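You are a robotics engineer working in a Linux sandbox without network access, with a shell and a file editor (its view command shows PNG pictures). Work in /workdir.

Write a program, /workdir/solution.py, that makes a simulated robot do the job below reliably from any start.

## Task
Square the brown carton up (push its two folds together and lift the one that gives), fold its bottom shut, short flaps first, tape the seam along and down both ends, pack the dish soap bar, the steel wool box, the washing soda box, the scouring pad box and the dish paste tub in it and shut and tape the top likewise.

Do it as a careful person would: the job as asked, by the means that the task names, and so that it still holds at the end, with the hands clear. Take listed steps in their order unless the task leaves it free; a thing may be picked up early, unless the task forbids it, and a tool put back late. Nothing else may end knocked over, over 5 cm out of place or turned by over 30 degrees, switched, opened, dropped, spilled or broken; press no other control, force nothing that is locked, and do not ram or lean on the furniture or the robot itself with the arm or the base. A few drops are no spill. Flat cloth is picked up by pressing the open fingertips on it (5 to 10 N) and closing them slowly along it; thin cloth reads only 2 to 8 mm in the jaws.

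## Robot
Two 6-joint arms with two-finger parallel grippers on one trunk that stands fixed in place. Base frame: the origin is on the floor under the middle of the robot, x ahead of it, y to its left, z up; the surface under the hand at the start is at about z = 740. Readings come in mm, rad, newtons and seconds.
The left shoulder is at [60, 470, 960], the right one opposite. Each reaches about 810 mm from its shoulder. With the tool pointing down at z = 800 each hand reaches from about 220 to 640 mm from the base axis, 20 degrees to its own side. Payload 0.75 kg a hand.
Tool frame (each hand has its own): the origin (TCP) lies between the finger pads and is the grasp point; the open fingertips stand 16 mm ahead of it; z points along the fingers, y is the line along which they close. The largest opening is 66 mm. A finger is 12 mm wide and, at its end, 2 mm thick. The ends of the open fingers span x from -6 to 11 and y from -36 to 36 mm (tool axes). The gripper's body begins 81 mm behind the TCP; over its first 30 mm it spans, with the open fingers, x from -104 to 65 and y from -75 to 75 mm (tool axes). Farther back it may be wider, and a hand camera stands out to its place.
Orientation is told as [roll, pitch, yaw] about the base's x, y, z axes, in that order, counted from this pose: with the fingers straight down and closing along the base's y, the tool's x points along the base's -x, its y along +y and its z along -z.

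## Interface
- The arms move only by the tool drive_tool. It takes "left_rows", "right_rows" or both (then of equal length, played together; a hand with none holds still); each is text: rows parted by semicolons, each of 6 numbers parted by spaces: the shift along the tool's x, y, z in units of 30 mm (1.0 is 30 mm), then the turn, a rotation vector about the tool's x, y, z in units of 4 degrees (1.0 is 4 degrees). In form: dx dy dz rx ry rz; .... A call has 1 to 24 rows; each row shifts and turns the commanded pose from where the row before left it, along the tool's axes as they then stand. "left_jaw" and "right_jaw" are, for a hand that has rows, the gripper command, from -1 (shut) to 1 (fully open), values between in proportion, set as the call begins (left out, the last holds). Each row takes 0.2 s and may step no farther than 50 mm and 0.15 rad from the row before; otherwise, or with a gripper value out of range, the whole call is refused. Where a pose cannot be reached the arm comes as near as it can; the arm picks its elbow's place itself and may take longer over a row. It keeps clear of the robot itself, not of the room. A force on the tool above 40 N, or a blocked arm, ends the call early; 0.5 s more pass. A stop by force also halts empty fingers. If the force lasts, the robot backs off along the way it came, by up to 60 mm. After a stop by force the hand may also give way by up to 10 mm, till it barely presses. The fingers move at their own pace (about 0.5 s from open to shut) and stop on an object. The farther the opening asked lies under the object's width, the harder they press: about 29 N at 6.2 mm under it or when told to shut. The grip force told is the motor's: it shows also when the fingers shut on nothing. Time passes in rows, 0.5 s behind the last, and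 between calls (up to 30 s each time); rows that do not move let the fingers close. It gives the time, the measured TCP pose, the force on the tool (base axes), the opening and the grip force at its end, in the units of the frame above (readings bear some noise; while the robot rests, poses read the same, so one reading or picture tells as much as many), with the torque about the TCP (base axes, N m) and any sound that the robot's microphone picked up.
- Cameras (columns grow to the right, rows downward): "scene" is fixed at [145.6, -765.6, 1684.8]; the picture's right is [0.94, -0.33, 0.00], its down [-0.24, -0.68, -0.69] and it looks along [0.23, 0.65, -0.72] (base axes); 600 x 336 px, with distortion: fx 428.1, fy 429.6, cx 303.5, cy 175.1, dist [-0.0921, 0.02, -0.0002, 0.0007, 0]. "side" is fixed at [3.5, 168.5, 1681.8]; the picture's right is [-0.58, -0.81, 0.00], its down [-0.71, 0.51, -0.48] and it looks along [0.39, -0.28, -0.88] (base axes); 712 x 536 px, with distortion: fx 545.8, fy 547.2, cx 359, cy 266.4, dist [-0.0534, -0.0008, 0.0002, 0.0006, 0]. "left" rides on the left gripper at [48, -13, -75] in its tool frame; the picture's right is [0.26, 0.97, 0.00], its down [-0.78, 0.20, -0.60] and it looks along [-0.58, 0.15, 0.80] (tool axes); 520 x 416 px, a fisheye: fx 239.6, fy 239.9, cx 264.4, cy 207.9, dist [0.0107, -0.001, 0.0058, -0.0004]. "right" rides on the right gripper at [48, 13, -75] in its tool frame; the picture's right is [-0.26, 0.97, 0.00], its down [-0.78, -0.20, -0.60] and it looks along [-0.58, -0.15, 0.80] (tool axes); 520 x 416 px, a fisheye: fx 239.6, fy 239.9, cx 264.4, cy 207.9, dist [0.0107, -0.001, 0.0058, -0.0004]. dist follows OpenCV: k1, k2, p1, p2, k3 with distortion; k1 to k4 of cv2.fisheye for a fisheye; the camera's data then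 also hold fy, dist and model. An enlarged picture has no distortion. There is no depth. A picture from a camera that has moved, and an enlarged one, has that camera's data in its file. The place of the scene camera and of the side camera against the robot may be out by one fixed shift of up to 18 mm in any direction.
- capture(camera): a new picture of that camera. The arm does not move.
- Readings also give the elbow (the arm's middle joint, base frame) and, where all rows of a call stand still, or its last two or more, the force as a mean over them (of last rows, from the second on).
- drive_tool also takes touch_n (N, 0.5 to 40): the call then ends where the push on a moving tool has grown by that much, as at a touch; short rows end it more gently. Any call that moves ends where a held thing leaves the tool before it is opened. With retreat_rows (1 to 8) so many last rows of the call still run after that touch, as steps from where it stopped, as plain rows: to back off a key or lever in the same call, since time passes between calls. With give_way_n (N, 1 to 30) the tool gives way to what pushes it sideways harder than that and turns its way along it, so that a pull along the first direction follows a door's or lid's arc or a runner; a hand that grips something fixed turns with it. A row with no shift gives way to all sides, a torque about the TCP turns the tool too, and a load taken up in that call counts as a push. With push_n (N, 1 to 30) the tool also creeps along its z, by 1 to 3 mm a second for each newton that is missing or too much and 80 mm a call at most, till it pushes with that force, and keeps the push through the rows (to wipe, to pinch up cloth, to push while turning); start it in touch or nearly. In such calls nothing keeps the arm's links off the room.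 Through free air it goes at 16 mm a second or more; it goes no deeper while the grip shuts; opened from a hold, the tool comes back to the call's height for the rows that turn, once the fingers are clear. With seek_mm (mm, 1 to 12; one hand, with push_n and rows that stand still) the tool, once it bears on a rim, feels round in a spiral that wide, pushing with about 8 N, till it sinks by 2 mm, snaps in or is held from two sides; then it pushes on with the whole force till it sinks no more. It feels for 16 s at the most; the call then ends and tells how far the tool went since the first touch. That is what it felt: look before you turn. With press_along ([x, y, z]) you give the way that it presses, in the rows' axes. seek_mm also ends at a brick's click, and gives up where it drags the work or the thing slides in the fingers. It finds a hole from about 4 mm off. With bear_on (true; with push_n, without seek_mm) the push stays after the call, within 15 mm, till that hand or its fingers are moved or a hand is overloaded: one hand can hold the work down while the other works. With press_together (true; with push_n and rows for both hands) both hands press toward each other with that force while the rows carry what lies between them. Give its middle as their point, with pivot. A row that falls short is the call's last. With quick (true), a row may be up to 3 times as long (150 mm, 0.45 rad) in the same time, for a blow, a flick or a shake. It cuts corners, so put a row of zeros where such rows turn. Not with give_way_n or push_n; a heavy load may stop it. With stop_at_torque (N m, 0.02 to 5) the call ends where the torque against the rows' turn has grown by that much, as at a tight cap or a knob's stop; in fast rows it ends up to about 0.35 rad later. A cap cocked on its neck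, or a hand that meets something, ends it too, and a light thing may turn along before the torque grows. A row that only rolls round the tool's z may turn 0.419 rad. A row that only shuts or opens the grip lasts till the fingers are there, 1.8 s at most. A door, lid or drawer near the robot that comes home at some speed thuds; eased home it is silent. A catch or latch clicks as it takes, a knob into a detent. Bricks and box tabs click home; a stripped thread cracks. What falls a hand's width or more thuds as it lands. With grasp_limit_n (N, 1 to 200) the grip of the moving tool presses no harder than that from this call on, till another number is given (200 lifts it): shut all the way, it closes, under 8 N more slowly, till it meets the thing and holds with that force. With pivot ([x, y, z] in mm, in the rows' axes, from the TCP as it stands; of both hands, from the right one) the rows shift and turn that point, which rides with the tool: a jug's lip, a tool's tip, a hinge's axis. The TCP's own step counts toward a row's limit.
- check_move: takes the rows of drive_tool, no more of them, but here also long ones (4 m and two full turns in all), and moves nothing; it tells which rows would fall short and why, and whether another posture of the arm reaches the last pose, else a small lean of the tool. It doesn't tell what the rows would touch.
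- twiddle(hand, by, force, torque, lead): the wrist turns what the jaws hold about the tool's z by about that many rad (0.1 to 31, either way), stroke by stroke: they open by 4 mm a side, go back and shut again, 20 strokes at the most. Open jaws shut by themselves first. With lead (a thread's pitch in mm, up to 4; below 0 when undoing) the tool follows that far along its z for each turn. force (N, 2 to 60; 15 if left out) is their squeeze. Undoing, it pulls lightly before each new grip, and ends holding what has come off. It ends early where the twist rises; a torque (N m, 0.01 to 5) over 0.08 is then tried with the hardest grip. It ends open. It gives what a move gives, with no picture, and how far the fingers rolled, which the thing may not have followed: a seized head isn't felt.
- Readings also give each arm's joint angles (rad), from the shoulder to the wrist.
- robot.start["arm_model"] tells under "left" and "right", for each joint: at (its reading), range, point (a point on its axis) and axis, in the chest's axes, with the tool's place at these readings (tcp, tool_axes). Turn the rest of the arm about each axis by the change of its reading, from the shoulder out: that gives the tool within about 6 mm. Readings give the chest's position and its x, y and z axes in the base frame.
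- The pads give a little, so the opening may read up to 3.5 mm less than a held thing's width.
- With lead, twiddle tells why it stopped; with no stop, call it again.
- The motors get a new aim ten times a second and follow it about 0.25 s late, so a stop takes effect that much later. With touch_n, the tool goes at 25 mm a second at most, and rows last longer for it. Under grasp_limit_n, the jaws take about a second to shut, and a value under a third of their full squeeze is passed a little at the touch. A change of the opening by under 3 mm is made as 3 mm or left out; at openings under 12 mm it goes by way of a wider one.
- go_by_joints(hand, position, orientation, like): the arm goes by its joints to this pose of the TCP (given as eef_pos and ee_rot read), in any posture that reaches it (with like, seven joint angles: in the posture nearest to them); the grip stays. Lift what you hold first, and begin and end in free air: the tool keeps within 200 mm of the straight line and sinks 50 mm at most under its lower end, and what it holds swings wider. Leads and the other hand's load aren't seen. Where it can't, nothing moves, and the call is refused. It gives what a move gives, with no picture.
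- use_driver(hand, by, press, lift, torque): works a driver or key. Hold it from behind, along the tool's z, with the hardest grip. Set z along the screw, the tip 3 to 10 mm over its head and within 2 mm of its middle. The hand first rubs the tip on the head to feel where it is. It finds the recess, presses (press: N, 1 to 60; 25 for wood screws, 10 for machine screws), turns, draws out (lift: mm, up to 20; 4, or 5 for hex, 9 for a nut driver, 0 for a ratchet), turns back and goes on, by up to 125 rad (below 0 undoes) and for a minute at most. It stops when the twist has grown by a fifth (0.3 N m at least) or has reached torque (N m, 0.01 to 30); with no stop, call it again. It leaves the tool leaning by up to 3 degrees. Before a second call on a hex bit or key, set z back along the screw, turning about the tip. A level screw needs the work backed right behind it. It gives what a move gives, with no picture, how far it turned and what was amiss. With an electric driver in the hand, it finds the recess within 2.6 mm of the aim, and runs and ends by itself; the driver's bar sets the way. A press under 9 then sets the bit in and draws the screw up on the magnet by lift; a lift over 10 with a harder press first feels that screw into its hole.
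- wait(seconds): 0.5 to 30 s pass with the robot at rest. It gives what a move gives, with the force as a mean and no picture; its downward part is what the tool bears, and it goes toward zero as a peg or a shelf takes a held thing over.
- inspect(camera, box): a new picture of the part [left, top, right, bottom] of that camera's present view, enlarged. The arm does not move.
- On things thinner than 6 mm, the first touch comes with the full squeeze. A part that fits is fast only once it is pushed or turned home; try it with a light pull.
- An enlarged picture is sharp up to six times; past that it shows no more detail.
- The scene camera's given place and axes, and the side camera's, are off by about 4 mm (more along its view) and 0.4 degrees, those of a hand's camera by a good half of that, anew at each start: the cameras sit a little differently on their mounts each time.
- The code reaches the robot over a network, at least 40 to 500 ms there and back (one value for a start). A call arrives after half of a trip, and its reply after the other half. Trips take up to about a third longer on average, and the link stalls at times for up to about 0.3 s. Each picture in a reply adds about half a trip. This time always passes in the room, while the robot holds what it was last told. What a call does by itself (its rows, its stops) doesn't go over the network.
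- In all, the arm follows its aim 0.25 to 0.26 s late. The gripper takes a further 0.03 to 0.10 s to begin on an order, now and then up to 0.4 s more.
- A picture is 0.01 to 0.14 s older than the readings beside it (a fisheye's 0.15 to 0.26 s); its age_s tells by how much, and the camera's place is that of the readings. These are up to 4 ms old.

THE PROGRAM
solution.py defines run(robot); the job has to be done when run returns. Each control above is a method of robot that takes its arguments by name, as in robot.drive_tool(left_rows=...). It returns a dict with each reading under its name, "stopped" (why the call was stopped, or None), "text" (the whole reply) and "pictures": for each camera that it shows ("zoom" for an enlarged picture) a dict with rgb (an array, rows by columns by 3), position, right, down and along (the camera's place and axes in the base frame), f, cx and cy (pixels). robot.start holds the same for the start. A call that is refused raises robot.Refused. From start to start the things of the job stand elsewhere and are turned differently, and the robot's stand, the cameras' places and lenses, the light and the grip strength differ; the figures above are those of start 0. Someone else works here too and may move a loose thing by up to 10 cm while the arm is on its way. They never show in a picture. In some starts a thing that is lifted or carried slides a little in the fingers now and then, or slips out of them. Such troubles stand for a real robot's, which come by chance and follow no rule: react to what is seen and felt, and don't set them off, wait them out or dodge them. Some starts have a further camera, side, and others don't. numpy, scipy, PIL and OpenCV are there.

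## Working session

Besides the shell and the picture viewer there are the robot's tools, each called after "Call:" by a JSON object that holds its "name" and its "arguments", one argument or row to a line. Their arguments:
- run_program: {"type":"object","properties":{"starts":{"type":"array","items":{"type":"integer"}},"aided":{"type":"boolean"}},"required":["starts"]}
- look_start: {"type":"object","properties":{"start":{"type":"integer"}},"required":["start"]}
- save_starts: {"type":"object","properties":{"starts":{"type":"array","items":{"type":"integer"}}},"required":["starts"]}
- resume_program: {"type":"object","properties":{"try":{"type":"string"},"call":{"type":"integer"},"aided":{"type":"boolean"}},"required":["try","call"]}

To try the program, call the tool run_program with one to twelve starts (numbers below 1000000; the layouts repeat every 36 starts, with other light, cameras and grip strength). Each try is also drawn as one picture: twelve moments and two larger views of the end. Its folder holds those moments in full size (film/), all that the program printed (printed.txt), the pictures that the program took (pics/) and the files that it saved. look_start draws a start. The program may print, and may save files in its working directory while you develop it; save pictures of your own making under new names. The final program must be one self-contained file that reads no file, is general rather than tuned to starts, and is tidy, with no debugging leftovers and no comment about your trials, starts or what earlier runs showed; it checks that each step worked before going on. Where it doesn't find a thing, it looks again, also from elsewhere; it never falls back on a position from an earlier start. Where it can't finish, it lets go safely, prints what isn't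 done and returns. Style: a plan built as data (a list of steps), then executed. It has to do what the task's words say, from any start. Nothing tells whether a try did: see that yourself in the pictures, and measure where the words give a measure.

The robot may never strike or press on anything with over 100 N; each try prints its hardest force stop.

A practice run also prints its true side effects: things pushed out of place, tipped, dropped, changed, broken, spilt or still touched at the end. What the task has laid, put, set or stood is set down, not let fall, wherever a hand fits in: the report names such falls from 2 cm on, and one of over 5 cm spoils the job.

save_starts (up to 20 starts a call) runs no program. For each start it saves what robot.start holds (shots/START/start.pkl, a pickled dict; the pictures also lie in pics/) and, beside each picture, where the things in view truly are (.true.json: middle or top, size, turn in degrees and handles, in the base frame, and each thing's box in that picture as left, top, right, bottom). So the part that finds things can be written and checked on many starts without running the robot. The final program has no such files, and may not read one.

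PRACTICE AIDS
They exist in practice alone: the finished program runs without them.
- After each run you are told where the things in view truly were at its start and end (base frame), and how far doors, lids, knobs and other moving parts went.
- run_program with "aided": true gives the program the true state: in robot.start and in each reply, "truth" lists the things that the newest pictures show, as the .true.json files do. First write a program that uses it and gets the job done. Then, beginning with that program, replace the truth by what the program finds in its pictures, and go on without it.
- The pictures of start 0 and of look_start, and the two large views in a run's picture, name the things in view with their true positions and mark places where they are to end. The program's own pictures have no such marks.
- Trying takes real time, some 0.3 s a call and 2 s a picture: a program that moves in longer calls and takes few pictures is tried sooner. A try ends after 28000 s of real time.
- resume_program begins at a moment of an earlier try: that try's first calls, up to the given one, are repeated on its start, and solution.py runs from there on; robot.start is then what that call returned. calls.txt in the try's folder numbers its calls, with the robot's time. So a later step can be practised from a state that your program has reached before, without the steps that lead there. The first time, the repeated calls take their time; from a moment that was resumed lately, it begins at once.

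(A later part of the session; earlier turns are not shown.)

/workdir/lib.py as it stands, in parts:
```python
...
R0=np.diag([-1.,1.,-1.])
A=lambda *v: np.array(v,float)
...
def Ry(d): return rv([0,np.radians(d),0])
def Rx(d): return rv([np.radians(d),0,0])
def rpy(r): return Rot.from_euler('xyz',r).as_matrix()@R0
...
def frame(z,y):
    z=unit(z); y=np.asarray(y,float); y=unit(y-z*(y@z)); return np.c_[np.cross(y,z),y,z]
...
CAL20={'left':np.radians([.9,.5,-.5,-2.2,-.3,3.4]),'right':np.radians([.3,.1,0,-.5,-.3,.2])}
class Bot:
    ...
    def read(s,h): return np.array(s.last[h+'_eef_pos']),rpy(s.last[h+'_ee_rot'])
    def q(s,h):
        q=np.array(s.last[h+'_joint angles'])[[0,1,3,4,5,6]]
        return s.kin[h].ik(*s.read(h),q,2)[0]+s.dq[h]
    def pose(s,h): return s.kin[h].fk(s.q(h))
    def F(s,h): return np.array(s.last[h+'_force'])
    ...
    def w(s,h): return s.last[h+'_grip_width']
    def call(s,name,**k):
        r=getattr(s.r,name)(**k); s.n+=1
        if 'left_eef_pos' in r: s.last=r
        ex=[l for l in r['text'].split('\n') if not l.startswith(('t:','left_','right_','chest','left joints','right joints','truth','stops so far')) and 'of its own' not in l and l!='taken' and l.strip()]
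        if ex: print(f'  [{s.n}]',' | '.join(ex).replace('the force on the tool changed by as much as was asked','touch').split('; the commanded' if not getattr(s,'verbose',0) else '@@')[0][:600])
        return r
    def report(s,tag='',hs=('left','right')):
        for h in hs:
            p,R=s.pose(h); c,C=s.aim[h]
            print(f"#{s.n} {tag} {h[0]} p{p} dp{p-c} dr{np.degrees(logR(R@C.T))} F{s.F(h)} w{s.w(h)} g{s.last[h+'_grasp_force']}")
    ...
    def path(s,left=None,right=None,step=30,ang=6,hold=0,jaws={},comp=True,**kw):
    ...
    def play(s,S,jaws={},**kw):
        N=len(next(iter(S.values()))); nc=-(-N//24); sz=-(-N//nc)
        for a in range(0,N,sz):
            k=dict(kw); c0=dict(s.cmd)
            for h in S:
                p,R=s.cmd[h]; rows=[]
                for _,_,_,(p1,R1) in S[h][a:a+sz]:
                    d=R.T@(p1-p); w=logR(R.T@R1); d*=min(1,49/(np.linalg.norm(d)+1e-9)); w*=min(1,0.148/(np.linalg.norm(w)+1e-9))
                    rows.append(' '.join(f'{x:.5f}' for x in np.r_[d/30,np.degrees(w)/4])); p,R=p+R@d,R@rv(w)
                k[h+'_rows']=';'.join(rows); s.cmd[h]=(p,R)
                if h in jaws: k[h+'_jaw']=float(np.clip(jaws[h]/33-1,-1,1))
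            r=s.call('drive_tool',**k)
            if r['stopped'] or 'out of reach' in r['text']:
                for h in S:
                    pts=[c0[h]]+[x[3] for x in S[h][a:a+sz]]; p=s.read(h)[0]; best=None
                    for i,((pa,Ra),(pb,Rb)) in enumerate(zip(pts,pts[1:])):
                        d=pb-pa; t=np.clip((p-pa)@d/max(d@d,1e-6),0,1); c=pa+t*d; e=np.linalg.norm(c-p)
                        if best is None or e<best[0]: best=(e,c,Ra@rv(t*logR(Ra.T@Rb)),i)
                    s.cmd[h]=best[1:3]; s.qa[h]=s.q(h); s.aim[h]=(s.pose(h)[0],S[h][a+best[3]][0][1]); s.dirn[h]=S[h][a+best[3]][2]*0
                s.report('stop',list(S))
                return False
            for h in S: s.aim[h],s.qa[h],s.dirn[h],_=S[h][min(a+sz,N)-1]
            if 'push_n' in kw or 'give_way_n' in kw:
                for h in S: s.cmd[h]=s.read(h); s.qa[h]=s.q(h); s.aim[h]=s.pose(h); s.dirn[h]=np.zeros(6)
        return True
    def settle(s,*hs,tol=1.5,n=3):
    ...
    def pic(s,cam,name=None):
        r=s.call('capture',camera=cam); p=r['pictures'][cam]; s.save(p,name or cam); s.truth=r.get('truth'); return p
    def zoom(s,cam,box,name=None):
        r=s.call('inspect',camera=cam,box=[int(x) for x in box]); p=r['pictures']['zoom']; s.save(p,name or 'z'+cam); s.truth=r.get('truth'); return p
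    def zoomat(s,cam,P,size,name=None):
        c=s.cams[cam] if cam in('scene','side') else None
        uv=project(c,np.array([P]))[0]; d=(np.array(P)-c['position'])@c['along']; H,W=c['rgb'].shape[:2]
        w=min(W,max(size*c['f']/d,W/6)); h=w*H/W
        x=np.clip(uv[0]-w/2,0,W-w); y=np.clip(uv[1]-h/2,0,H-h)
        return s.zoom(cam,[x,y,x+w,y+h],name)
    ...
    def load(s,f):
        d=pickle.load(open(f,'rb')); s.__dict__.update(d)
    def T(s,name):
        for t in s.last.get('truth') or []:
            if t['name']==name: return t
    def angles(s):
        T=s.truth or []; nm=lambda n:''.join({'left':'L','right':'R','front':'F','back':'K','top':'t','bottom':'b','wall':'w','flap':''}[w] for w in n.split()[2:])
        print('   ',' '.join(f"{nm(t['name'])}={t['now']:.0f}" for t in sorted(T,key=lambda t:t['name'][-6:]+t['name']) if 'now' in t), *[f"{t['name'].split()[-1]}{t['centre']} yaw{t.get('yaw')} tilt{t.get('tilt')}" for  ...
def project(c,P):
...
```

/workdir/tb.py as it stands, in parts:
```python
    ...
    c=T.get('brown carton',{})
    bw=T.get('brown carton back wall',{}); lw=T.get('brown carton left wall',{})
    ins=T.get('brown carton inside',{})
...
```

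```bash
cd /workdir
python3 - <<'E'
s=open('lib.py').read()
s=s.replace("""                    s.cmd[h]=best[1:3]; s.qa""","""                    s.cmd[h]=s.read(h) if 'now the measured one' in r['text'] else best[1:3]; s.qa""")
s=s.replace("""                s.report('stop',list(S))
""","""                if 'now the measured one' in r['text']:
                    for h in('left','right'): s.cmd[h]=s.read(h); s.qa[h]=s.q(h); s.aim[h]=s.pose(h); s.dirn[h]=np.zeros(6)
                s.report('stop',list(S))
""")
s+='''
sn=lambda a:np.sin(np.radians(a)); cs=lambda a:np.cos(np.radians(a))
def TT(b,cam='side'):
    r=b.call('capture',camera=cam); b.truth=r.get('truth'); return {t['name'].replace('brown carton ',''):t for t in b.truth}
'''
open('lib.py','w').write(s)
E
cat > solution.py <<'E'
import sys; sys.path.insert(0,'/workdir')
from lib import *
def edge(P,R): return (A(*P)-R@A(-3,0,16),R)
def run(robot):
    b=Bot(robot,CAL20); X=441; yc=70
    RL=lambda t:Rx(-t)@frame([0,0,-1],[1,0,0]); RR=lambda t:Rx(t)@Ry(-12)@frame([0,0,-1],[-1,0,0]) if 0 else Rx(t)@frame([0,0,-1],[-1,0,0])
    b.path(left=[edge([X,yc+112,800],RL(15))],right=[edge([X,yc-250,900],RR(10)),edge([X,yc-250,800],RR(10))],jaws={'left':40,'right':40})
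    b.path(right=[edge([X,yc-250,742],RR(10))],step=10); b.settle('right'); b.path(right=[edge([X,yc-215,742],RR(10))],step=10); yc=95
    for tl,tr,zl,zr in[(17,8,745,742),(17,8,741,742),(0,8,741,742),(35,8,741,742),(35,8,745,742),(17,-5,741,742),(17,30,741,742),(17,30,741,747),(35,30,745,747),(0,30,741,747)]:
        L=lambda d,dz=0:edge([X,yc+100+d,zl+dz],RL(tl)); R=lambda d,dz=0:edge([X,yc-240-d,zr+dz],RR(tr))
        b.path(left=[L(15,30),L(15)],right=[R(15,30),R(15)],step=10,hold=1); b.settle('left','right')
        out=''
        b.path(left=[L(-6)],right=[R(-6)],step=5,hold=1)
        for dl,dr,dz in((-10,-12,15),(-14,-20,30),(-18,-30,45)):
            b.path(left=[L(dl)],right=[R(dr,dz)],step=5,hold=1); T=TT(b); w=T.get('left wall') or T.get('right wall'); c=T.get('brown carton',{})
            gap=(b.pose('left')[0]-L(0)[0])[1]-(b.pose('right')[0]-R(0)[0])[1]
            out+=f" | a{w['now']:.0f} t{c.get('tilt')} F{b.F('left')[1]:.0f},{b.F('right')[1]:.0f} gap{gap:.0f}"
            if w['now']>6: break
        b.path(left=[L(0),L(15)],right=[R(0,10),R(15)],step=5,hold=1); T=TT(b); w=T.get('left wall') or T.get('right wall')
        yc=T['brown carton']['centre'][1]; X=T['brown carton']['centre'][0]
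        print((tl,tr,zl,zr),out,'-> rest',w['now'],T['brown carton']['centre'],T['brown carton']['yaw'])
        if w['now']>3: 
            b.path(right=[R(15,60),edge([X,yc-170,800],RR(20)),edge([X,yc-170,745],RR(20)),edge([X,yc-170,800],RR(20)),R(15,60)],step=15); T=TT(b); w=T.get('left wall') or T.get('right wall'); print('pressed',w['now'])
E
```

```text
(no output)
```

Call:
{"name": "run_program", "arguments": {
  "starts": [20],
  "aided": true
}}

```text
start 20: the program ran to its end; ended at 131 s after 119 calls; force stops 34, the hardest at 59 N; side effects: none; picture: runs/019_start20/film.png
truly, at the start (base frame, mm): brown carton middle [441.0, 70.0, 742.0], turned -90.0 degrees; dish soap bar middle [344.0, -255.0, 755.0], turned -88.0 degrees; brown carton inside top [396.0, 70.0, 813.0], turned -90.0 degrees; steel wool box middle [425.0, -255.0, 760.0], turned -92.0 degrees; washing soda box middle [506.0, -255.0, 758.0], turned -89.0 degrees; scouring pad box middle [587.0, -255.0, 759.0], turned -91.0 degrees; dish paste tub middle [650.0, -343.0, 759.0], turned -104.0 degrees; brown carton left wall middle [441.0, 100.0, 748.0], turned to 2.0 degrees (shut 90.0, open 0.0); brown carton left bottom flap middle [359.0, 100.0, 748.0], turned to 0.0 degrees (shut 90.0, open 0.0); folded blue t-shirt middle [461.0, -424.0, 770.0], turned -89.0 degrees; brown carton front bottom flap middle [355.0, 70.0, 742.0], turned to 0.0 degrees (shut 90.0, open 0.0); folded cream t-shirt middle [467.0, -419.0, 750.0], turned -91.0 degrees; brown carton left top flap middle [523.0, 100.0, 748.0], turned to 0.0 degrees (shut 90.0, open 0.0); brown carton front top flap middle [527.0, 70.0, 742.0], turned to 0.0 degrees (shut 90.0, open 0.0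); brown carton back wall middle [441.0, -70.0, 751.0], turned to 178.0 degrees (shut 90.0, open 0.0); brown carton back bottom flap middle [355.0, -70.0, 751.0], turned to 0.0 degrees (shut 90.0, open 0.0)
truly, at the end (base frame, mm): brown carton middle [443.0, 112.0, 742.0], turned -89.0 degrees; dish soap bar middle [344.0, -255.0, 755.0], turned -88.0 degrees; brown carton inside top [399.0, 111.0, 813.0], turned -89.0 degrees; steel wool box middle [425.0, -255.0, 760.0], turned -92.0 degrees; washing soda box middle [506.0, -255.0, 758.0], turned -89.0 degrees; scouring pad box middle [587.0, -255.0, 759.0], turned -91.0 degrees; dish paste tub middle [650.0, -343.0, 759.0], turned -104.0 degrees; brown carton left wall middle [443.0, 142.0, 748.0], turned to 2.0 degrees (shut 90.0, open 0.0); brown carton right wall middle [445.0, -59.0, 744.0], turned to 2.0 degrees (shut 90.0, open 0.0); brown carton left bottom flap middle [361.0, 141.0, 748.0], turned to 0.0 degrees (shut 90.0, open 0.0); brown carton back wall middle [445.0, -28.0, 751.0], turned to 178.0 degrees (shut 90.0, open 0.0); brown carton right bottom flap middle [363.0, -59.0, 744.0], turned to -0.1 degrees (shut 90.0, open 0.0); brown carton left top flap middle [525.0, 142.0, 748.0], turned to 0.0 degrees (shut 90.0, open 0.0); brown carton right top flap middle [527.0, -58.0, 744.0], turned to -0.1 degrees (shut 90.0, open 0.0); brown carton front bottom flap middle [357.0, 111.0, 742.0], turned to 0.2 degrees (shut 90.0, open 0.0); brown carton back bottom flap middle [358.0, -29.0, 750.0], turned to 0.1 degrees (shut 90.0, open 0.0)
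truly, parts that move: brown carton left wall turns from 90 (shut) to 0 (open) degrees: 2 at the start, 2 to 17.7 on the way, 2 at the end; brown carton left bottom flap turns from 90 (shut) to 0 (open) degrees: 0 at the start, 0 to 0 on the way, 0 at the end; brown carton front bottom flap turns from 90 (shut) to 0 (open) degrees: 0 at the start, 0 to 0.2 on the way, 0.2 at the end; brown carton left top flap turns from 90 (shut) to 0 (open) degrees: 0 at the start, 0 to 0 on the way, 0 at the end; brown carton front top flap turns from 90 (shut) to 0 (open) degrees: 0 at the start, 0 to 0.1 on the way, 0 at the end; brown carton back wall turns from 90 (shut) to 0 (open) degrees: 178 at the start, 162.3 to 178 on the way, 178 at the end; brown carton back bottom flap turns from 90 (shut) to 0 (open) degrees: 0 at the start, 0 to 0.1 on the way, 0.1 at the end; brown carton right wall turns from 90 (shut) to 0 (open) degrees: 2 at the start, 2 to 17.7 on the way, 2 at the end
8 758.4] dp[0. 0. 0.] dr[0. 0. 0.] F[-4.3  4.6  8.9] w34.5 g0.1
#106 stop r p[ 442.2 -149.8  762.9] dp[0. 0. 0.] dr[0. 0. 0.] F[ 2.1  1.5 -0.5] w39.9 g0.0
  [108] stopped in row 3 (left hand): the force on the tool passed its limit at 59 N (the readings are from after the stop)
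#108 stop l p[432.6 227.9 758.4] dp[0. 0. 0.] dr[0. 0. 0.] F[-5.   3.5  9.1] w34.8 g0.1
#108 stop r p[ 441.5 -147.6  764. ] dp[0. 0. 0.] dr[0. 0. 0.] F[-1.8 -0.6  0.3] w39.9 g0.0
(35, 30, 745, 747)  | a2 t0 F4,2 gap20 | a2 t0 F4,2 gap18 | a2 t0 F5,2 gap15 -> rest 2.0 [443.0, 112.0, 742.0] -89.0
  [110] stopped in row 10 (left hand): the force on the tool passed its limit at 47 N (the readings are from after the stop)
#110 stop l p[431.8 223.2 755.7] dp[0. 0. 0.] dr[0. 0. 0.] F[-3.3  1.4  8.4] w32.7 g0.0
#110 stop r p[ 439.9 -157.9  757.3] dp[0. 0. 0.] dr[0. 0. 0.] F[3.4 1.  0. ] w39.6 g0.0
  [111] stopped in row 3 (left hand): the force on the tool passed its limit at 43 N (the readings are from after the stop)
#111 stop l p[431.8 222.5 755.6] dp[0. 0. 0.] dr[0. 0. 0.] F[-0.5 -0.2  7.9] w33.0 g0.1
#111 stop r p[ 441.8 -153.7  758.9] dp[0. 0. 0.] dr[0. 0. 0.] F[2.9 2.5 0.3] w39.9 g0.0
  [112] stopped in row 3 (left hand): the force on the tool passed its limit at 47 N (the readings are from after the stop)
#112 stop l p[432.3 221.9 755.7] dp[0. 0. 0.] dr[0. 0. 0.] F[ 1.6 -2.3  7.3] w33.3 g0.1
#112 stop r p[ 441.2 -150.9  759.8] dp[0. 0. 0.] dr[0. 0. 0.] F[3.4 1.7 0.7] w39.9 g0.1
  [114] stopped in row 3 (left hand): the force on the tool passed its limit at 46 N (the readings are from after the stop)
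#114 stop l p[432.6 221.2 755.8] dp[0. 0. 0.] dr[0. 0. 0.] F[ 0.9 -2.6  7.4] w33.0 g0.1
#114 stop r p[ 440.7 -149.5  760.4] dp[0. 0. 0.] dr[0. 0. 0.] F[3.9 2.5 0.2] w39.9 g0.1
  [116] stopped in row 3 (left hand): the force on the tool passed its limit at 41 N (the readings are from after the stop)
#116 stop l p[432.7 220.8 755.7] dp[0. 0. 0.] dr[0. 0. 0.] F[-1.3  0.   6.6] w33.0 g0.1
#116 stop r p[ 440.1 -148.8  761.1] dp[0. 0. 0.] dr[0. 0. 0.] F[ 3.6  2.3 -0.3] w39.9 g0.0
  [118] stopped in row 5 (left hand): the force on the tool passed its limit at 40 N (the readings are from after the stop)
#118 stop l p[436.9 218.8 755.8] dp[0. 0. 0.] dr[0. 0. 0.] F[ 1.  -1.4  2.5] w34.2 g0.4
#118 stop r p[ 440.5 -144.5  763. ] dp[0. 0. 0.] dr[0. 0. 0.] F[-2.9 -0.6 -0.3] w39.9 g0.1
(0, 30, 741, 747)  | a2 t0 F-2,2 gap19 | a2 t0 F-3,2 gap17 | a2 t0 F0,2 gap16 -> rest 2.0 [443.0, 112.0, 742.0] -89.0
```

```bash
cd /workdir; grep -v '^#\|^  \[' runs/019_start20/printed.txt | cut -c1-190; grep -n -m3 stopped runs/019_start20/printed.txt | cut -c1-150; grep -m2 '^#' runs/019_start20/printed.txt
```

```text
(17, 8, 745, 742)  | a2 t1 F12,-9 gap-2 | a2 t3 F16,-14 gap-4 | a2 t5 F21,-20 gap-5 -> rest 2.0 [442.0, 97.0, 742.0] -91.0
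(17, 8, 741, 742)  | a2 t1 F14,-8 gap-2 | a2 t3 F21,-14 gap-3 | a15 t0 F25,-20 gap-8 -> rest 2.0 [440.0, 93.0, 742.0] -90.0
(0, 8, 741, 742)  | a2 t2 F12,-6 gap0 | a2 t3 F16,-10 gap-1 | a2 t6 F21,-17 gap-3 -> rest 2.0 [439.0, 97.0, 742.0] -90.0
(35, 8, 741, 742)  | a2 t0 F2,3 gap28 | a2 t0 F2,3 gap25 | a2 t0 F3,2 gap21 -> rest 2.0 [439.0, 97.0, 742.0] -90.0
(35, 8, 745, 742)  | a2 t1 F11,-8 gap-10 | a6 t2 F15,-12 gap-11 | a18 t0 F18,-14 gap-15 -> rest 2.7 [442.0, 102.0, 742.0] -90.0
(17, -5, 741, 742)  | a2 t0 F3,3 gap3 | a2 t0 F1,2 gap2 | a2 t0 F2,3 gap0 -> rest 2.0 [443.0, 112.0, 742.0] -89.0
(17, 30, 741, 742)  | a2 t0 F3,1 gap14 | a2 t0 F3,2 gap11 | a2 t0 F3,1 gap9 -> rest 2.0 [443.0, 112.0, 742.0] -89.0
(17, 30, 741, 747)  | a2 t0 F2,1 gap20 | a2 t0 F4,2 gap19 | a2 t0 F1,2 gap18 -> rest 2.0 [443.0, 112.0, 742.0] -89.0
(35, 30, 745, 747)  | a2 t0 F4,2 gap20 | a2 t0 F4,2 gap18 | a2 t0 F5,2 gap15 -> rest 2.0 [443.0, 112.0, 742.0] -89.0
(0, 30, 741, 747)  | a2 t0 F-2,2 gap19 | a2 t0 F-3,2 gap17 | a2 t0 F0,2 gap16 -> rest 2.0 [443.0, 112.0, 742.0] -89.0
4:  [44] stopped in row 2 (left hand): the force on the tool passed its limit at 48 N (the readings are from after the stop)
7:  [45] stopped in row 4 (left hand): the force on the tool passed its limit at 48 N (the readings are from after the stop)
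10:  [46] stopped in row 4 (left hand): the force on the tool passed its limit at 43 N (the readings are from after the stop)
#44 stop l p[439.8 230.  756.3] dp[0. 0. 0.] dr[0. 0. 0.] F[-4.7  3.5  7.8] w39.0 g0.1
#44 stop r p[ 437.9 -161.7  756.9] dp[0. 0. 0.] dr[0. 0. 0.] F[ 4.   2.4 -0.9] w39.9 g0.1
```

```bash
cd /workdir
cat > solution.py <<'E'
import sys; sys.path.insert(0,'/workdir')
from lib import *
def edge(P,R,x): return (A(*P)-R@A(x,0,16),R)
def run(robot):
    b=Bot(robot,CAL20); X=441; yc=75
    RL=lambda t,s:Rx(-t)@frame([0,0,-1],[s,0,0]); RR=lambda t,s:Rx(t)@frame([0,0,-1],[-s,0,0])
    b.path(left=[edge([X,yc+112,800],RL(15,-1),9)],right=[edge([X,yc-255,900],RR(10,1),-3),edge([X,yc-255,800],RR(10,1),-3)],jaws={'left':40,'right':40})
    y0=70
    for tl,tr,zr in[(22,8,742),(22,0,742),(18,8,742),(28,8,742),(35,8,742),(22,14,742),(22,24,749),(22,8,747),(22,24,747),(22,24,751)]:
        L=lambda d,dz=0:edge([X,yc+100+d,740+12*sn(tl)-1.5+dz],RL(tl,-1),9); R=lambda d,dz=0:edge([X,yc-240-d,zr+dz],RR(tr,1),-3)
        b.path(left=[L(12+y0-yc,30),L(12+y0-yc,2)],right=[R(12-y0+yc,30),R(12-y0+yc)],step=10,hold=1); b.settle('left','right')
        out=''
        b.path(left=[L(-6)],right=[R(-6)],step=5,hold=1)
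        for dl,dr,dz in((-10,-12,12),(-14,-18,24),(-18,-26,36),(-22,-34,48)):
            if not b.path(left=[L(dl)],right=[R(dr,dz)],step=5,hold=1): break
            T=TT(b); w=T.get('left wall') or T.get('right wall'); c=T.get('brown carton',{})
            out+=f" | a{w['now']:.0f} t{c.get('tilt')} F{b.F('left')[1]:.0f},{b.F('right')[1]:.0f} zl{(b.pose('left')[0]-L(0)[0])[2]:.1f}"
            if w['now']>6: break
        b.path(left=[L(0),L(12,3)],right=[R(0,10),R(12)],step=5,hold=1); T=TT(b); w=T.get('left wall') or T.get('right wall')
        y0=T['brown carton']['centre'][1]; X=T['brown carton']['centre'][0]
        print((tl,tr,zr),out,'-> rest',w['now'],T['brown carton']['centre'])
        if w['now']>2.3: 
            b.path(right=[R(15,60),edge([X,yc-170,800],RR(20,1),3),edge([X,yc-170,745],RR(20,1),3),edge([X,yc-170,800],RR(20,1),3),R(15,60)],step=15); T=TT(b); w=T.get('left wall') or T.get('right wall'); print('pressed',w['now']); y0=T['brown carton']['centre'][1]; X=T['brown carton']['centre'][0]
E
```

```text
(no output)
```

Call:
{"name": "run_program", "arguments": {
  "starts": [20],
  "aided": true
}}

```text
start 20: the program ran to its end; ended at 162 s after 139 calls; force stops 1, the hardest at 40 N; side effects: ct box back is still touched; picture: runs/020_start20/film.png
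truly, at the start (base frame, mm): brown carton middle [441.0, 70.0, 742.0], turned -90.0 degrees; dish soap bar middle [344.0, -255.0, 755.0], turned -88.0 degrees; brown carton inside top [396.0, 70.0, 813.0], turned -90.0 degrees; steel wool box middle [425.0, -255.0, 760.0], turned -92.0 degrees; washing soda box middle [506.0, -255.0, 758.0], turned -89.0 degrees; scouring pad box middle [587.0, -255.0, 759.0], turned -91.0 degrees; dish paste tub middle [650.0, -343.0, 759.0], turned -104.0 degrees; brown carton left wall middle [441.0, 100.0, 748.0], turned to 2.0 degrees (shut 90.0, open 0.0); brown carton left bottom flap middle [359.0, 100.0, 748.0], turned to 0.0 degrees (shut 90.0, open 0.0); folded blue t-shirt middle [461.0, -424.0, 770.0], turned -89.0 degrees; brown carton front bottom flap middle [355.0, 70.0, 742.0], turned to 0.0 degrees (shut 90.0, open 0.0); folded cream t-shirt middle [467.0, -419.0, 750.0], turned -91.0 degrees; brown carton left top flap middle [523.0, 100.0, 748.0], turned to 0.0 degrees (shut 90.0, open 0.0); brown carton front top flap middle [527.0, 70.0, 742.0], turned to 0.0 degrees (shut 90.0, open 0.0); brown carton back wall middle [441.0, -70.0, 751.0], turned to 178.0 degrees (shut 90.0, open 0.0); brown carton back bottom flap middle [355.0, -70.0, 751.0], turned to 0.0 degrees (shut 90.0, open 0.0)
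truly, at the end (base frame, mm): brown carton middle [447.0, 55.0, 744.0], turned -90.0 degrees; dish soap bar middle [344.0, -255.0, 755.0], turned -88.0 degrees; brown carton inside top [403.0, 53.0, 816.0], turned -90.0 degrees; steel wool box middle [425.0, -262.0, 760.0], turned -90.0 degrees; washing soda box middle [508.0, -255.0, 758.0], turned -91.0 degrees; scouring pad box middle [587.0, -255.0, 759.0], turned -91.0 degrees; dish paste tub middle [650.0, -343.0, 759.0], turned -104.0 degrees; brown carton right wall middle [447.0, -115.0, 742.0], turned to 2.0 degrees (shut 90.0, open 0.0); brown carton back wall middle [447.0, -85.0, 750.0], turned to 178.0 degrees (shut 90.0, open 0.0); brown carton right bottom flap middle [364.0, -115.0, 743.0], turned to 0.0 degrees (shut 90.0, open 0.0); brown carton right top flap middle [529.0, -115.0, 742.0], turned to 0.0 degrees (shut 90.0, open 0.0); brown carton left wall middle [447.0, 85.0, 751.0], turned to 2.0 degrees (shut 90.0, open 0.0); brown carton back bottom flap middle [360.0, -85.0, 749.0], turned to 0.1 degrees (shut 90.0, open 0.0); brown carton back top flap middle [533.0, -86.0, 749.0], turned to 0.1 degrees (shut 90.0, open 0.0); brown carton left bottom flap middle [365.0, 85.0, 751.0], turned to 0.0 degrees (shut 90.0, open 0.0); brown carton left top flap middle [530.0, 84.0, 751.0], turned to -0.1 degrees (shut 90.0, open 0.0)
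truly, parts that move: brown carton left wall turns from 90 (shut) to 0 (open) degrees: 2 at the start, 2 to 8.8 on the way, 2 at the end; brown carton left bottom flap turns from 90 (shut) to 0 (open) degrees: 0 at the start, 0 to 0 on the way, 0 at the end; brown carton front bottom flap turns from 90 (shut) to 0 (open) degrees: 0 at the start, 0 to 0.1 on the way, 0.1 at the end; brown carton left top flap turns from 90 (shut) to 0 (open) degrees: 0 at the start, -0.1 to 0 on the way, -0.1 at the end; brown carton front top flap turns from 90 (shut) to 0 (open) degrees: 0 at the start, 0 to 0.6 on the way, 0.5 at the end; brown carton back wall turns from 90 (shut) to 0 (open) degrees: 178 at the start, 171.2 to 178 on the way, 178 at the end; brown carton back bottom flap turns from 90 (shut) to 0 (open) degrees: 0 at the start, 0 to 0.1 on the way, 0.1 at the end; brown carton right wall turns from 90 (shut) to 0 (open) degrees: 2 at the start, 2 to 8.8 on the way, 2 at the end
  [13] stopped in row 4 (left hand): the force on the tool passed its limit at 40 N (the readings are from after the stop)
#13 stop l p[447.5 187.2 755.6] dp[0. 0. 0.] dr[0. 0. 0.] F[1.1 0.7 3.6] w39.9 g0.1
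#13 stop r p[ 452.3 -169.5  787.4] dp[0. 0. 0.] dr[0. 0. 0.] F[3.1 0.8 0.4] w39.9 g0.1
(22, 8, 742)  | a2 t1 F15,-9 zl1.2 | a2 t2 F19,-12 zl1.2 | a2 t4 F25,-21 zl1.1 -> rest 2.0 [448.0, 73.0, 742.0]
(22, 0, 742)  | a2 t1 F16,-10 zl1.2 | a2 t3 F19,-13 zl1.3 | a2 t4 F24,-18 zl1.2 | a2 t7 F26,-24 zl1.0 -> rest 2.0 [448.0, 76.0, 742.0]
(18, 8, 742)  | a2 t0 F13,-7 zl1.7 | a2 t0 F7,0 zl1.4 | a2 t0 F6,0 zl1.5 | a2 t0 F6,-0 zl1.6 -> rest 2.0 [447.0, 54.0, 745.0]
(28, 8, 742)  | a2 t0 F11,-10 zl1.5 | a2 t2 F15,-14 zl1.5 | a2 t4 F22,-17 zl1.5 | a2 t6 F26,-22 zl1.3 -> rest 2.0 [446.0, 75.0, 742.0]
(35, 8, 742)  | a2 t1 F13,-7 zl1.5 | a2 t3 F19,-11 zl1.2 | a2 t5 F24,-18 zl1.3 | a2 t6 F28,-22 zl1.0 -> rest 2.0 [446.0, 75.0, 742.0]
(22, 14, 742)  | a2 t1 F13,-11 zl1.0 | a2 t2 F17,-14 zl1.1 | a2 t4 F22,-20 zl1.1 | a2 t5 F27,-24 zl1.1 -> rest 2.0 [445.0, 77.0, 742.0]
(22, 24, 749)  | a2 t0 F5,-1 zl1.1 | a2 t0 F4,0 zl1.4 | a2 t0 F4,0 zl1.1 | a2 t0 F4,-1 zl1.2 -> rest 2.0 [445.0, 54.0, 744.0]
(22, 8, 747)  | a2 t1 F10,-11 zl1.5 | a7 t1 F17,-14 zl1.4 -> rest 2.0 [444.0, 72.0, 742.0]
(22, 24, 747)  | a2 t1 F15,-9 zl1.1 | a9 t0 F19,-14 zl1.2 -> rest 2.0 [445.0, 75.0, 742.0]
(22, 24, 751)  | a2 t0 F4,-0 zl1.5 | a2 t0 F4,0 zl1.8 | a2 t0 F5,-0 zl1.5 | a2 t0 F8,0 zl1.6 -> rest 2.0 [447.0, 55.0, 744.0]
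```

```bash
cd /workdir
cat > solution.py <<'E'
import sys; sys.path.insert(0,'/workdir')
from lib import *
def edge(P,R,x,y=0): return (A(*P)-R@A(x,y,16),R)
def run(robot):
    b=Bot(robot,CAL20); X=441; yc=72
    RL=lambda t,s:Rx(-t)@frame([0,0,-1],[s,0,0]); RR=lambda t:Rx(t)@R0
    b.path(left=[edge([X,yc+112,800],RL(35,1),-3)],right=[edge([X,yc-250,900],RR(10),3,-12),edge([X,yc-250,800],RR(10),3,-12)],jaws={'left':40,'right':24})
    y0=70
    for tl,dep in[(35,4),(35,2.5),(35,5.5),(35,7),(35,9),(28,4),(28,5.5),(28,7),(42,4),(42,7),(21,4),(21,5.5)]:
        tr=np.degrees(np.arcsin(dep/24))
        L=lambda d,dz=0:edge([X,yc+100+d,740+12*sn(tl)-1.5+dz],RL(tl,1),-3); R=lambda d,dz=0:edge([X,yc-240-d,752.4-dep-1+dz],RR(tr),3,-12)
        b.path(left=[L(10+y0-yc,30),L(10+y0-yc,2)],right=[R(7-y0+yc,30),R(7-y0+yc,2)],step=10,hold=1); b.settle('left','right')
        out=''
        b.path(left=[L(10+y0-yc),L(-5)],right=[R(7-y0+yc),R(-5)],step=5,hold=1); out=f"zr{(b.pose('right')[0]-R(0)[0])[2]:.1f}"
        for dl,dr,dz in((-9,-11,12),(-12,-16,24),(-16,-22,36)):
            if not b.path(left=[L(dl)],right=[R(dr,dz)],step=5,hold=1): break
            T=TT(b); w=T.get('left wall') or T.get('right wall'); c=T.get('brown carton',{})
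            out+=f" | a{w['now']:.1f} t{c.get('tilt')} F{b.F('left')[1]:.0f},{b.F('right')[1]:.0f} zl{(b.pose('left')[0]-L(0)[0])[2]:.1f}"
            if w['now']>6: break
        b.path(left=[L(0),L(10,3)],right=[R(0,10),R(8,5)],step=5,hold=1); T=TT(b); w=T.get('left wall') or T.get('right wall')
        y0=T['brown carton']['centre'][1]; X=T['brown carton']['centre'][0]
        print((tl,dep),out,'-> rest',w['now'],T['brown carton']['centre'],T['brown carton']['yaw'])
E
```

```text
(no output)
```

Call:
{"name": "run_program", "arguments": {
  "starts": [20],
  "aided": true
}}

```text
start 20: the program ran to its end; ended at 161 s after 142 calls; force stops 0; side effects: none; picture: runs/021_start20/film.png
truly, at the start (base frame, mm): brown carton middle [441.0, 70.0, 742.0], turned -90.0 degrees; dish soap bar middle [344.0, -255.0, 755.0], turned -88.0 degrees; brown carton inside top [396.0, 70.0, 813.0], turned -90.0 degrees; steel wool box middle [425.0, -255.0, 760.0], turned -92.0 degrees; washing soda box middle [506.0, -255.0, 758.0], turned -89.0 degrees; scouring pad box middle [587.0, -255.0, 759.0], turned -91.0 degrees; dish paste tub middle [650.0, -343.0, 759.0], turned -104.0 degrees; brown carton left wall middle [441.0, 100.0, 748.0], turned to 2.0 degrees (shut 90.0, open 0.0); brown carton left bottom flap middle [359.0, 100.0, 748.0], turned to 0.0 degrees (shut 90.0, open 0.0); folded blue t-shirt middle [461.0, -424.0, 770.0], turned -89.0 degrees; brown carton front bottom flap middle [355.0, 70.0, 742.0], turned to 0.0 degrees (shut 90.0, open 0.0); folded cream t-shirt middle [467.0, -419.0, 750.0], turned -91.0 degrees; brown carton left top flap middle [523.0, 100.0, 748.0], turned to 0.0 degrees (shut 90.0, open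 0.0); brown carton front top flap middle [527.0, 70.0, 742.0], turned to 0.0 degrees (shut 90.0, open 0.0); brown carton back wall middle [441.0, -70.0, 751.0], turned to 178.0 degrees (shut 90.0, open 0.0); brown carton back bottom flap middle [355.0, -70.0, 751.0], turned to 0.0 degrees (shut 90.0, open 0.0)
truly, at the end (base frame, mm): brown carton middle [444.0, 72.0, 742.0], turned -90.0 degrees; dish soap bar middle [344.0, -255.0, 755.0], turned -88.0 degrees; brown carton inside top [399.0, 72.0, 813.0], turned -90.0 degrees; steel wool box middle [425.0, -255.0, 760.0], turned -92.0 degrees; washing soda box middle [506.0, -255.0, 758.0], turned -89.0 degrees; scouring pad box middle [587.0, -255.0, 759.0], turned -91.0 degrees; dish paste tub middle [650.0, -343.0, 759.0], turned -104.0 degrees; brown carton right wall middle [444.0, -98.0, 744.0], turned to 2.0 degrees (shut 90.0, open 0.0); brown carton left wall middle [444.0, 102.0, 748.0], turned to 2.0 degrees (shut 90.0, open 0.0); brown carton back wall middle [444.0, -68.0, 751.0], turned to 178.0 degrees (shut 90.0, open 0.0); brown carton right bottom flap middle [362.0, -98.0, 744.0], turned to 0.3 degrees (shut 90.0, open 0.0); brown carton left bottom flap middle [361.0, 102.0, 748.0], turned to 0.0 degrees (shut 90.0, open 0.0); brown carton left top flap middle [526.0, 102.0, 748.0], turned to 0.1 degrees (shut 90.0, open 0.0); brown carton back top flap middle [530.0, -68.0, 750.0], turned to 0.2 degrees (shut 90.0, open 0.0); brown carton back bottom flap middle [358.0, -68.0, 750.0], turned to 0.1 degrees (shut 90.0, open 0.0); brown carton front bottom flap middle [357.0, 72.0, 742.0], turned to 0.3 degrees (shut 90.0, open 0.0)
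truly, parts that move: brown carton left wall turns from 90 (shut) to 0 (open) degrees: 2 at the start, 2 to 13.7 on the way, 2 at the end; brown carton left bottom flap turns from 90 (shut) to 0 (open) degrees: 0 at the start, 0 to 0 on the way, 0 at the end; brown carton front bottom flap turns from 90 (shut) to 0 (open) degrees: 0 at the start, 0 to 0.3 on the way, 0.3 at the end; brown carton left top flap turns from 90 (shut) to 0 (open) degrees: 0 at the start, 0 to 0.1 on the way, 0.1 at the end; brown carton front top flap turns from 90 (shut) to 0 (open) degrees: 0 at the start, 0 to 0.2 on the way, 0.2 at the end; brown carton back wall turns from 90 (shut) to 0 (open) degrees: 178 at the start, 166.3 to 178 on the way, 178 at the end; brown carton back bottom flap turns from 90 (shut) to 0 (open) degrees: 0 at the start, 0 to 0.1 on the way, 0.1 at the end; brown carton right wall turns from 90 (shut) to 0 (open) degrees: 2 at the start, 2 to 13.7 on the way, 2 at the end
(35, 4) zr1.6 | a2.0 t1 F13,-7 zl1.4 | a2.1 t3 F14,-9 zl1.7 | a2.1 t4 F22,-14 zl1.6 -> rest 2.0 [443.0, 72.0, 742.0] -90.0
(35, 2.5) zr0.3 | a2.0 t1 F11,-7 zl1.7 | a2.1 t3 F14,-9 zl1.7 | a2.1 t5 F18,-12 zl2.0 -> rest 2.0 [443.0, 71.0, 742.0] -90.0
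(35, 5.5) zr-0.5 | a2.0 t1 F13,-8 zl1.9 | a2.0 t3 F17,-10 zl1.9 | a2.1 t5 F22,-14 zl1.8 -> rest 2.0 [443.0, 71.0, 742.0] -90.0
(35, 7) zr1.0 | a2.0 t1 F14,-7 zl2.0 | a2.0 t3 F18,-11 zl1.9 | a2.1 t5 F20,-13 zl1.8 -> rest 2.0 [441.0, 72.0, 742.0] -89.0
(35, 9) zr-0.5 | a2.0 t1 F16,-7 zl1.9 | a2.0 t3 F17,-11 zl1.8 | a2.0 t4 F23,-16 zl1.5 -> rest 2.0 [438.0, 71.0, 742.0] -89.0
(28, 4) zr-0.6 | a2.0 t1 F12,-9 zl1.5 | a2.0 t3 F14,-10 zl1.8 | a2.0 t4 F18,-14 zl1.9 -> rest 2.0 [440.0, 70.0, 742.0] -89.0
(28, 5.5) zr-1.6 | a2.0 t0 F10,-8 zl1.7 | a3.6 t1 F14,-12 zl1.7 | a12.8 t1 F20,-13 zl1.5 -> rest 2.0 [441.0, 71.0, 742.0] -90.0
(28, 7) zr-1.8 | a2.0 t0 F12,-8 zl2.1 | a2.0 t2 F16,-12 zl2.0 | a2.0 t4 F21,-15 zl1.8 -> rest 2.0 [442.0, 71.0, 742.0] -90.0
(42, 4) zr-0.5 | a2.0 t1 F12,-6 zl1.7 | a2.0 t3 F15,-9 zl1.7 | a2.1 t4 F22,-14 zl1.7 -> rest 2.0 [442.0, 73.0, 742.0] -90.0
(42, 7) zr2.9 | a2.1 t1 F14,-7 zl1.6 | a2.1 t3 F16,-10 zl1.8 | a2.1 t5 F22,-14 zl1.8 -> rest 2.0 [442.0, 73.0, 742.0] -89.0
(21, 4) zr-3.7 | a2.0 t1 F15,-7 zl1.6 | a2.0 t1 F17,-11 zl1.6 | a2.0 t3 F21,-13 zl1.5 -> rest 2.0 [444.0, 73.0, 742.0] -90.0
(21, 5.5) zr0.6 | a2.0 t1 F16,-8 zl1.4 | a2.0 t3 F19,-10 zl1.3 | a13.7 t0 F22,-13 zl1.4 -> rest 2.0 [444.0, 72.0, 742.0] -90.0
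```

```bash
cd /workdir; python3 - <<'E'
import pickle,glob
for f in sorted(glob.glob('runs/010_start20/0*.pkl')):
    c,last=pickle.load(open(f,'rb'))
    T={t['name'].replace('brown carton ',''):t for t in last['truth']}
    print(f[-14:],[(k,T[k]['centre'],T[k].get('now')) for k in ('brown carton','left wall','right wall','back wall') if k in T])
for k in T: 
    if 'wall' in k or 'flap' in k or 'carton' in k or 'inside' in k: print({a:b for a,b in T[k].items() if a not in('box','boxes')})
E
```

```text
/007_zside.pkl [('brown carton', [441.0, 71.0, 742.0], None), ('left wall', [441.0, 101.0, 749.0], 2.0), ('right wall', [441.0, -99.0, 744.0], 2.0), ('back wall', [441.0, -69.0, 750.0], 178.0)]
/009_zside.pkl [('brown carton', [442.0, 75.0, 752.0], None), ('left wall', [442.0, 105.0, 755.0], 2.0), ('right wall', [441.0, -94.0, 773.0], 2.0), ('back wall', [442.0, -63.0, 776.0], 178.0)]
/011_zside.pkl [('brown carton', [444.0, 76.0, 742.0], None), ('left wall', [444.0, 126.0, 794.0], 43.8), ('right wall', [443.0, -76.0, 791.0], 43.8), ('back wall', [443.0, -25.0, 842.0], 136.2)]
/013_zside.pkl [('brown carton', [444.0, 74.0, 742.0], None), ('left wall', [444.0, 172.0, 814.0], 86.9), ('right wall', [443.0, -31.0, 813.0], 86.9), ('back wall', [444.0, 67.0, 885.0], 93.2)]
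/015_zside.pkl [('brown carton', [454.0, 74.0, 742.0], None), ('left wall', [454.0, 181.0, 813.0], 94.0), ('right wall', [454.0, -23.0, 814.0], 94.0), ('back wall', [454.0, 84.0, 885.0], 86.0)]
/017_zside.pkl [('brown carton', [454.0, 75.0, 742.0], None), ('left wall', [453.0, 178.0, 814.0], 91.2), ('right wall', [454.0, -25.0, 814.0], 91.2), ('back wall', [454.0, 78.0, 885.0], 88.8)]
/019_zside.pkl [('brown carton', [454.0, 78.0, 742.0], None), ('left wall', [453.0, 129.0, 793.0], 43.1), ('right wall', [454.0, -74.0, 790.0], 43.1), ('back wall', [454.0, -24.0, 841.0], 136.9)]
/021_zside.pkl [('brown carton', [454.0, 78.0, 742.0], None), ('left wall', [453.0, 129.0, 793.0], 43.1), ('right wall', [454.0, -74.0, 790.0], 43.1), ('back wall', [454.0, -24.0, 841.0], 136.9)]
{'name': 'brown carton', 'centre': [454.0, 78.0, 742.0], 'size': [200.0, 101.0, 4.0], 'yaw': -90.0, 'tilt': 0, 'foot_top_z': [740.0, 743.0]}
{'name': 'brown carton inside', 'top': [409.0, 78.0, 813.0], 'size': [188.0, 128.0], 'yaw': -90.0}
{'name': 'brown carton left wall', 'centre': [453.0, 129.0, 793.0], 'moves': 'turns', 'axis': [-1.0, -0.01, 0.0], 'pivot': [454.0, 76.0, 840.0], 'now': 43.1, 'shut_open': [90.0, 0.0]}
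{'name': 'brown carton left top flap', 'centre': [536.0, 129.0, 793.0], 'handles': [[563.0, 129.0, 793.0]], 'moves': 'turns', 'axis': [0.0, 0.73, -0.68], 'pivot': [500.0, 129.0, 793.0], 'now': 0.0, 'shut_open': [90.0, 0.0]}
{'name': 'brown carton left bottom flap', 'centre': [371.0, 128.0, 793.0], 'handles': [[344.0, 112.0, 808.0]], 'moves': 'turns', 'axis': [0.0, -0.73, 0.68], 'pivot': [407.0, 128.0, 793.0], 'now': 0.0, 'shut_open': [90.0, 0.0]}
{'name': 'brown carton front top flap', 'centre': [540.0, 79.0, 742.0], 'handles': [[567.0, 79.0, 742.0]], 'moves': 'turns', 'axis': [0.01, -1.0, 0.0], 'pivot': [504.0, 79.0, 742.0], 'now': 0.2, 'shut_open': [90.0, 0.0]}
{'name': 'brown carton front bottom flap', 'centre': [367.0, 78.0, 742.0], 'handles': [[340.0, 110.0, 742.0]], 'moves': 'turns', 'axis': [-0.01, 1.0, 0.0], 'pivot': [403.0, 78.0, 742.0], 'now': 0.1, 'shut_open': [90.0, 0.0]}
{'name': 'brown carton back wall', 'centre': [454.0, -24.0, 841.0], 'moves': 'turns', 'axis': [-1.0, -0.01, 0.0], 'pivot': [455.0, -124.0, 839.0], 'now': 136.9, 'shut_open': [90.0, 0.0]}
{'name': 'brown carton right wall', 'centre': [454.0, -74.0, 790.0], 'moves': 'turns', 'axis': [-1.0, -0.01, 0.0], 'pivot': [454.0, -22.0, 743.0], 'now': 43.1, 'shut_open': [90.0, 0.0]}
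{'name': 'brown carton back top flap', 'centre': [540.0, -23.0, 841.0], 'handles': [[568.0, -23.0, 841.0]], 'moves': 'turns', 'axis': [-0.01, 1.0, 0.0], 'pivot': [505.0, -23.0, 841.0], 'now': 0.0, 'shut_open': [90.0, 0.0]}
{'name': 'brown carton right top flap', 'centre': [537.0, -73.0, 790.0], 'handles': [[564.0, -73.0, 790.0]], 'moves': 'turns', 'axis': [0.0, -0.73, 0.68], 'pivot': [501.0, -74.0, 790.0], 'now': -0.0, 'shut_open': [90.0, 0.0]}
```

```bash
cd /workdir
awk '$1>=44 && $1<=66' runs/019_start20/calls.txt | tr '\n' ';'; grep -n "^  \[\|^(" runs/019_start20/printed.txt | cut -c1-30 | head -20 | tr '\n' ';'
```

```text
44 59.6 s drive_tool;45 61.0 s drive_tool;46 62.2 s drive_tool;47 62.3 s capture;48 63.8 s drive_tool;49 63.9 s capture;50 65.4 s drive_tool;51 65.5 s capture;52 66.8 s drive_tool;53 66.9 s capture;54 69.7 s drive_tool;55 70.7 s drive_tool;56 71.7 s drive_tool;57 73.2 s drive_tool;58 75.0 s drive_tool;59 76.6 s drive_tool;60 76.6 s capture;61 78.3 s drive_tool;62 78.3 s capture;63 80.0 s drive_tool;64 80.1 s capture;65 83.8 s drive_tool;66 83.8 s capture;1:(17, 8, 745, 742)  | a2 t1 F;2:(17, 8, 741, 742)  | a2 t1 F;3:(0, 8, 741, 742)  | a2 t2 F1;4:  [44] stopped in row 2 (lef;7:  [45] stopped in row 4 (lef;10:  [46] stopped in row 4 (le;13:  [48] stopped in row 4 (le;16:  [50] stopped in row 5 (le;19:  [52] stopped in row 4 (le;22:(35, 8, 741, 742)  | a2 t0 ;23:(35, 8, 745, 742)  | a2 t1 ;24:  [72] stopped in row 3 (le;27:  [74] stopped in row 3 (le;30:  [76] stopped in row 3 (le;33:  [78] stopped in row 3 (le;36:(17, -5, 741, 742)  | a2 t0;37:  [80] stopped in row 10 (l;40:  [81] stopped in row 3 (le;43:  [82] stopped in row 3 (le;46:  [84] stopped in row 3 (le;
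```

```bash
cd /workdir; cat > solution.py <<'E'
import sys; sys.path.insert(0,'/workdir')
from lib import *
def run(robot):
    b=Bot(robot); print({k:v for k,v in robot.start.items() if k.startswith(('left','right')) and ('pos' in k or 'rot' in k)})
    for h in('left','right'):
        p=b.pic(h); P=A(*robot.start[h+'_eef_pos'])+rpy(robot.start[h+'_ee_rot'])@A(3,0,16); u,v=project(p,P)
        b.zoom(h,[u-80,v-64,u+80,v+64])
    b.cams={'side':b.pic('side')}
    b.zoomat('side',A(440,195,745),100); b.zoomat('side',A(440,-140,755),100)
E
```

```text
(no output)
```

Call:
{"name": "resume_program", "arguments": {
  "try": "019_start20",
  "call": 61,
  "aided": true
}}

```text
start 20: the program ran to its end; ended at 79 s after 7 calls; force stops 6, the hardest at 48 N; side effects: ct box back is still touched; ct box left is still touched; picture: runs/022_start20/film.png
truly, at the start (base frame, mm): brown carton middle [441.0, 70.0, 742.0], turned -90.0 degrees; dish soap bar middle [344.0, -255.0, 755.0], turned -88.0 degrees; brown carton inside top [396.0, 70.0, 813.0], turned -90.0 degrees; steel wool box middle [425.0, -255.0, 760.0], turned -92.0 degrees; washing soda box middle [506.0, -255.0, 758.0], turned -89.0 degrees; scouring pad box middle [587.0, -255.0, 759.0], turned -91.0 degrees; dish paste tub middle [650.0, -343.0, 759.0], turned -104.0 degrees; brown carton left wall middle [441.0, 100.0, 748.0], turned to 2.0 degrees (shut 90.0, open 0.0); brown carton left bottom flap middle [359.0, 100.0, 748.0], turned to 0.0 degrees (shut 90.0, open 0.0); folded blue t-shirt middle [461.0, -424.0, 770.0], turned -89.0 degrees; brown carton front bottom flap middle [355.0, 70.0, 742.0], turned to 0.0 degrees (shut 90.0, open 0.0); folded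 cream t-shirt middle [467.0, -419.0, 750.0], turned -91.0 degrees; brown carton left top flap middle [523.0, 100.0, 748.0], turned to 0.0 degrees (shut 90.0, open 0.0); brown carton front top flap middle [527.0, 70.0, 742.0], turned to 0.0 degrees (shut 90.0, open 0.0); brown carton back wall middle [441.0, -70.0, 751.0], turned to 178.0 degrees (shut 90.0, open 0.0); brown carton back bottom flap middle [355.0, -70.0, 751.0], turned to 0.0 degrees (shut 90.0, open 0.0)
truly, at the end (base frame, mm): brown carton middle [446.0, 100.0, 744.0], turned -90.0 degrees; dish soap bar middle [344.0, -255.0, 755.0], turned -88.0 degrees; brown carton inside top [401.0, 101.0, 816.0], turned -90.0 degrees; steel wool box middle [425.0, -255.0, 760.0], turned -92.0 degrees; washing soda box middle [506.0, -255.0, 758.0], turned -89.0 degrees; scouring pad box middle [587.0, -255.0, 759.0], turned -91.0 degrees; dish paste tub middle [650.0, -343.0, 759.0], turned -104.0 degrees; brown carton left wall middle [446.0, 131.0, 757.0], turned to 8.3 degrees (shut 90.0, open 0.0); brown carton right wall middle [447.0, -70.0, 758.0], turned to 8.3 degrees (shut 90.0, open 0.0); brown carton back wall middle [447.0, -38.0, 772.0], turned to 171.7 degrees (shut 90.0, open 0.0); brown carton left top flap middle [528.0, 131.0, 757.0], turned to 0.0 degrees (shut 90.0, open 0.0); brown carton left bottom flap middle [363.0, 131.0, 757.0], turned to 0.0 degrees (shut 90.0, open 0.0); brown carton right bottom flap middle [364.0, -70.0, 758.0], turned to -0.1 degrees (shut 90.0, open 0.0); brown carton right top flap middle [529.0, -69.0, 758.0], turned to -0.1 degrees (shut 90.0, open 0.0); brown carton front top flap middle [532.0, 100.0, 744.0], turned to 0.0 degrees (shut 90.0, open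 0.0); brown carton back bottom flap middle [360.0, -39.0, 771.0], turned to 0.1 degrees (shut 90.0, open 0.0)
truly, parts that move: brown carton left wall turns from 90 (shut) to 0 (open) degrees: 2 at the start, 2 to 15.3 on the way, 8.3 at the end; brown carton left bottom flap turns from 90 (shut) to 0 (open) degrees: 0 at the start, 0 to 0 on the way, 0 at the end; brown carton front bottom flap turns from 90 (shut) to 0 (open) degrees: 0 at the start, 0 to 0.2 on the way, 0.2 at the end; brown carton left top flap turns from 90 (shut) to 0 (open) degrees: 0 at the start, 0 to 0 on the way, 0 at the end; brown carton front top flap turns from 90 (shut) to 0 (open) degrees: 0 at the start, 0 to 0.1 on the way, 0 at the end; brown carton back wall turns from 90 (shut) to 0 (open) degrees: 178 at the start, 164.8 to 178 on the way, 171.7 at the end; brown carton back bottom flap turns from 90 (shut) to 0 (open) degrees: 0 at the start, 0 to 0.1 on the way, 0.1 at the end; brown carton right wall turns from 90 (shut) to 0 (open) degrees: 2 at the start, 2 to 15.2 on the way, 8.3 at the end
{'left_eef_pos': [452.3, 206.1, 768.7], 'left_ee_rot': [0.056, -0.632, -1.606], 'right_eef_pos': [445.4, -143.8, 786.2], 'right_ee_rot': [0.01, -0.12, 1.56]}
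```

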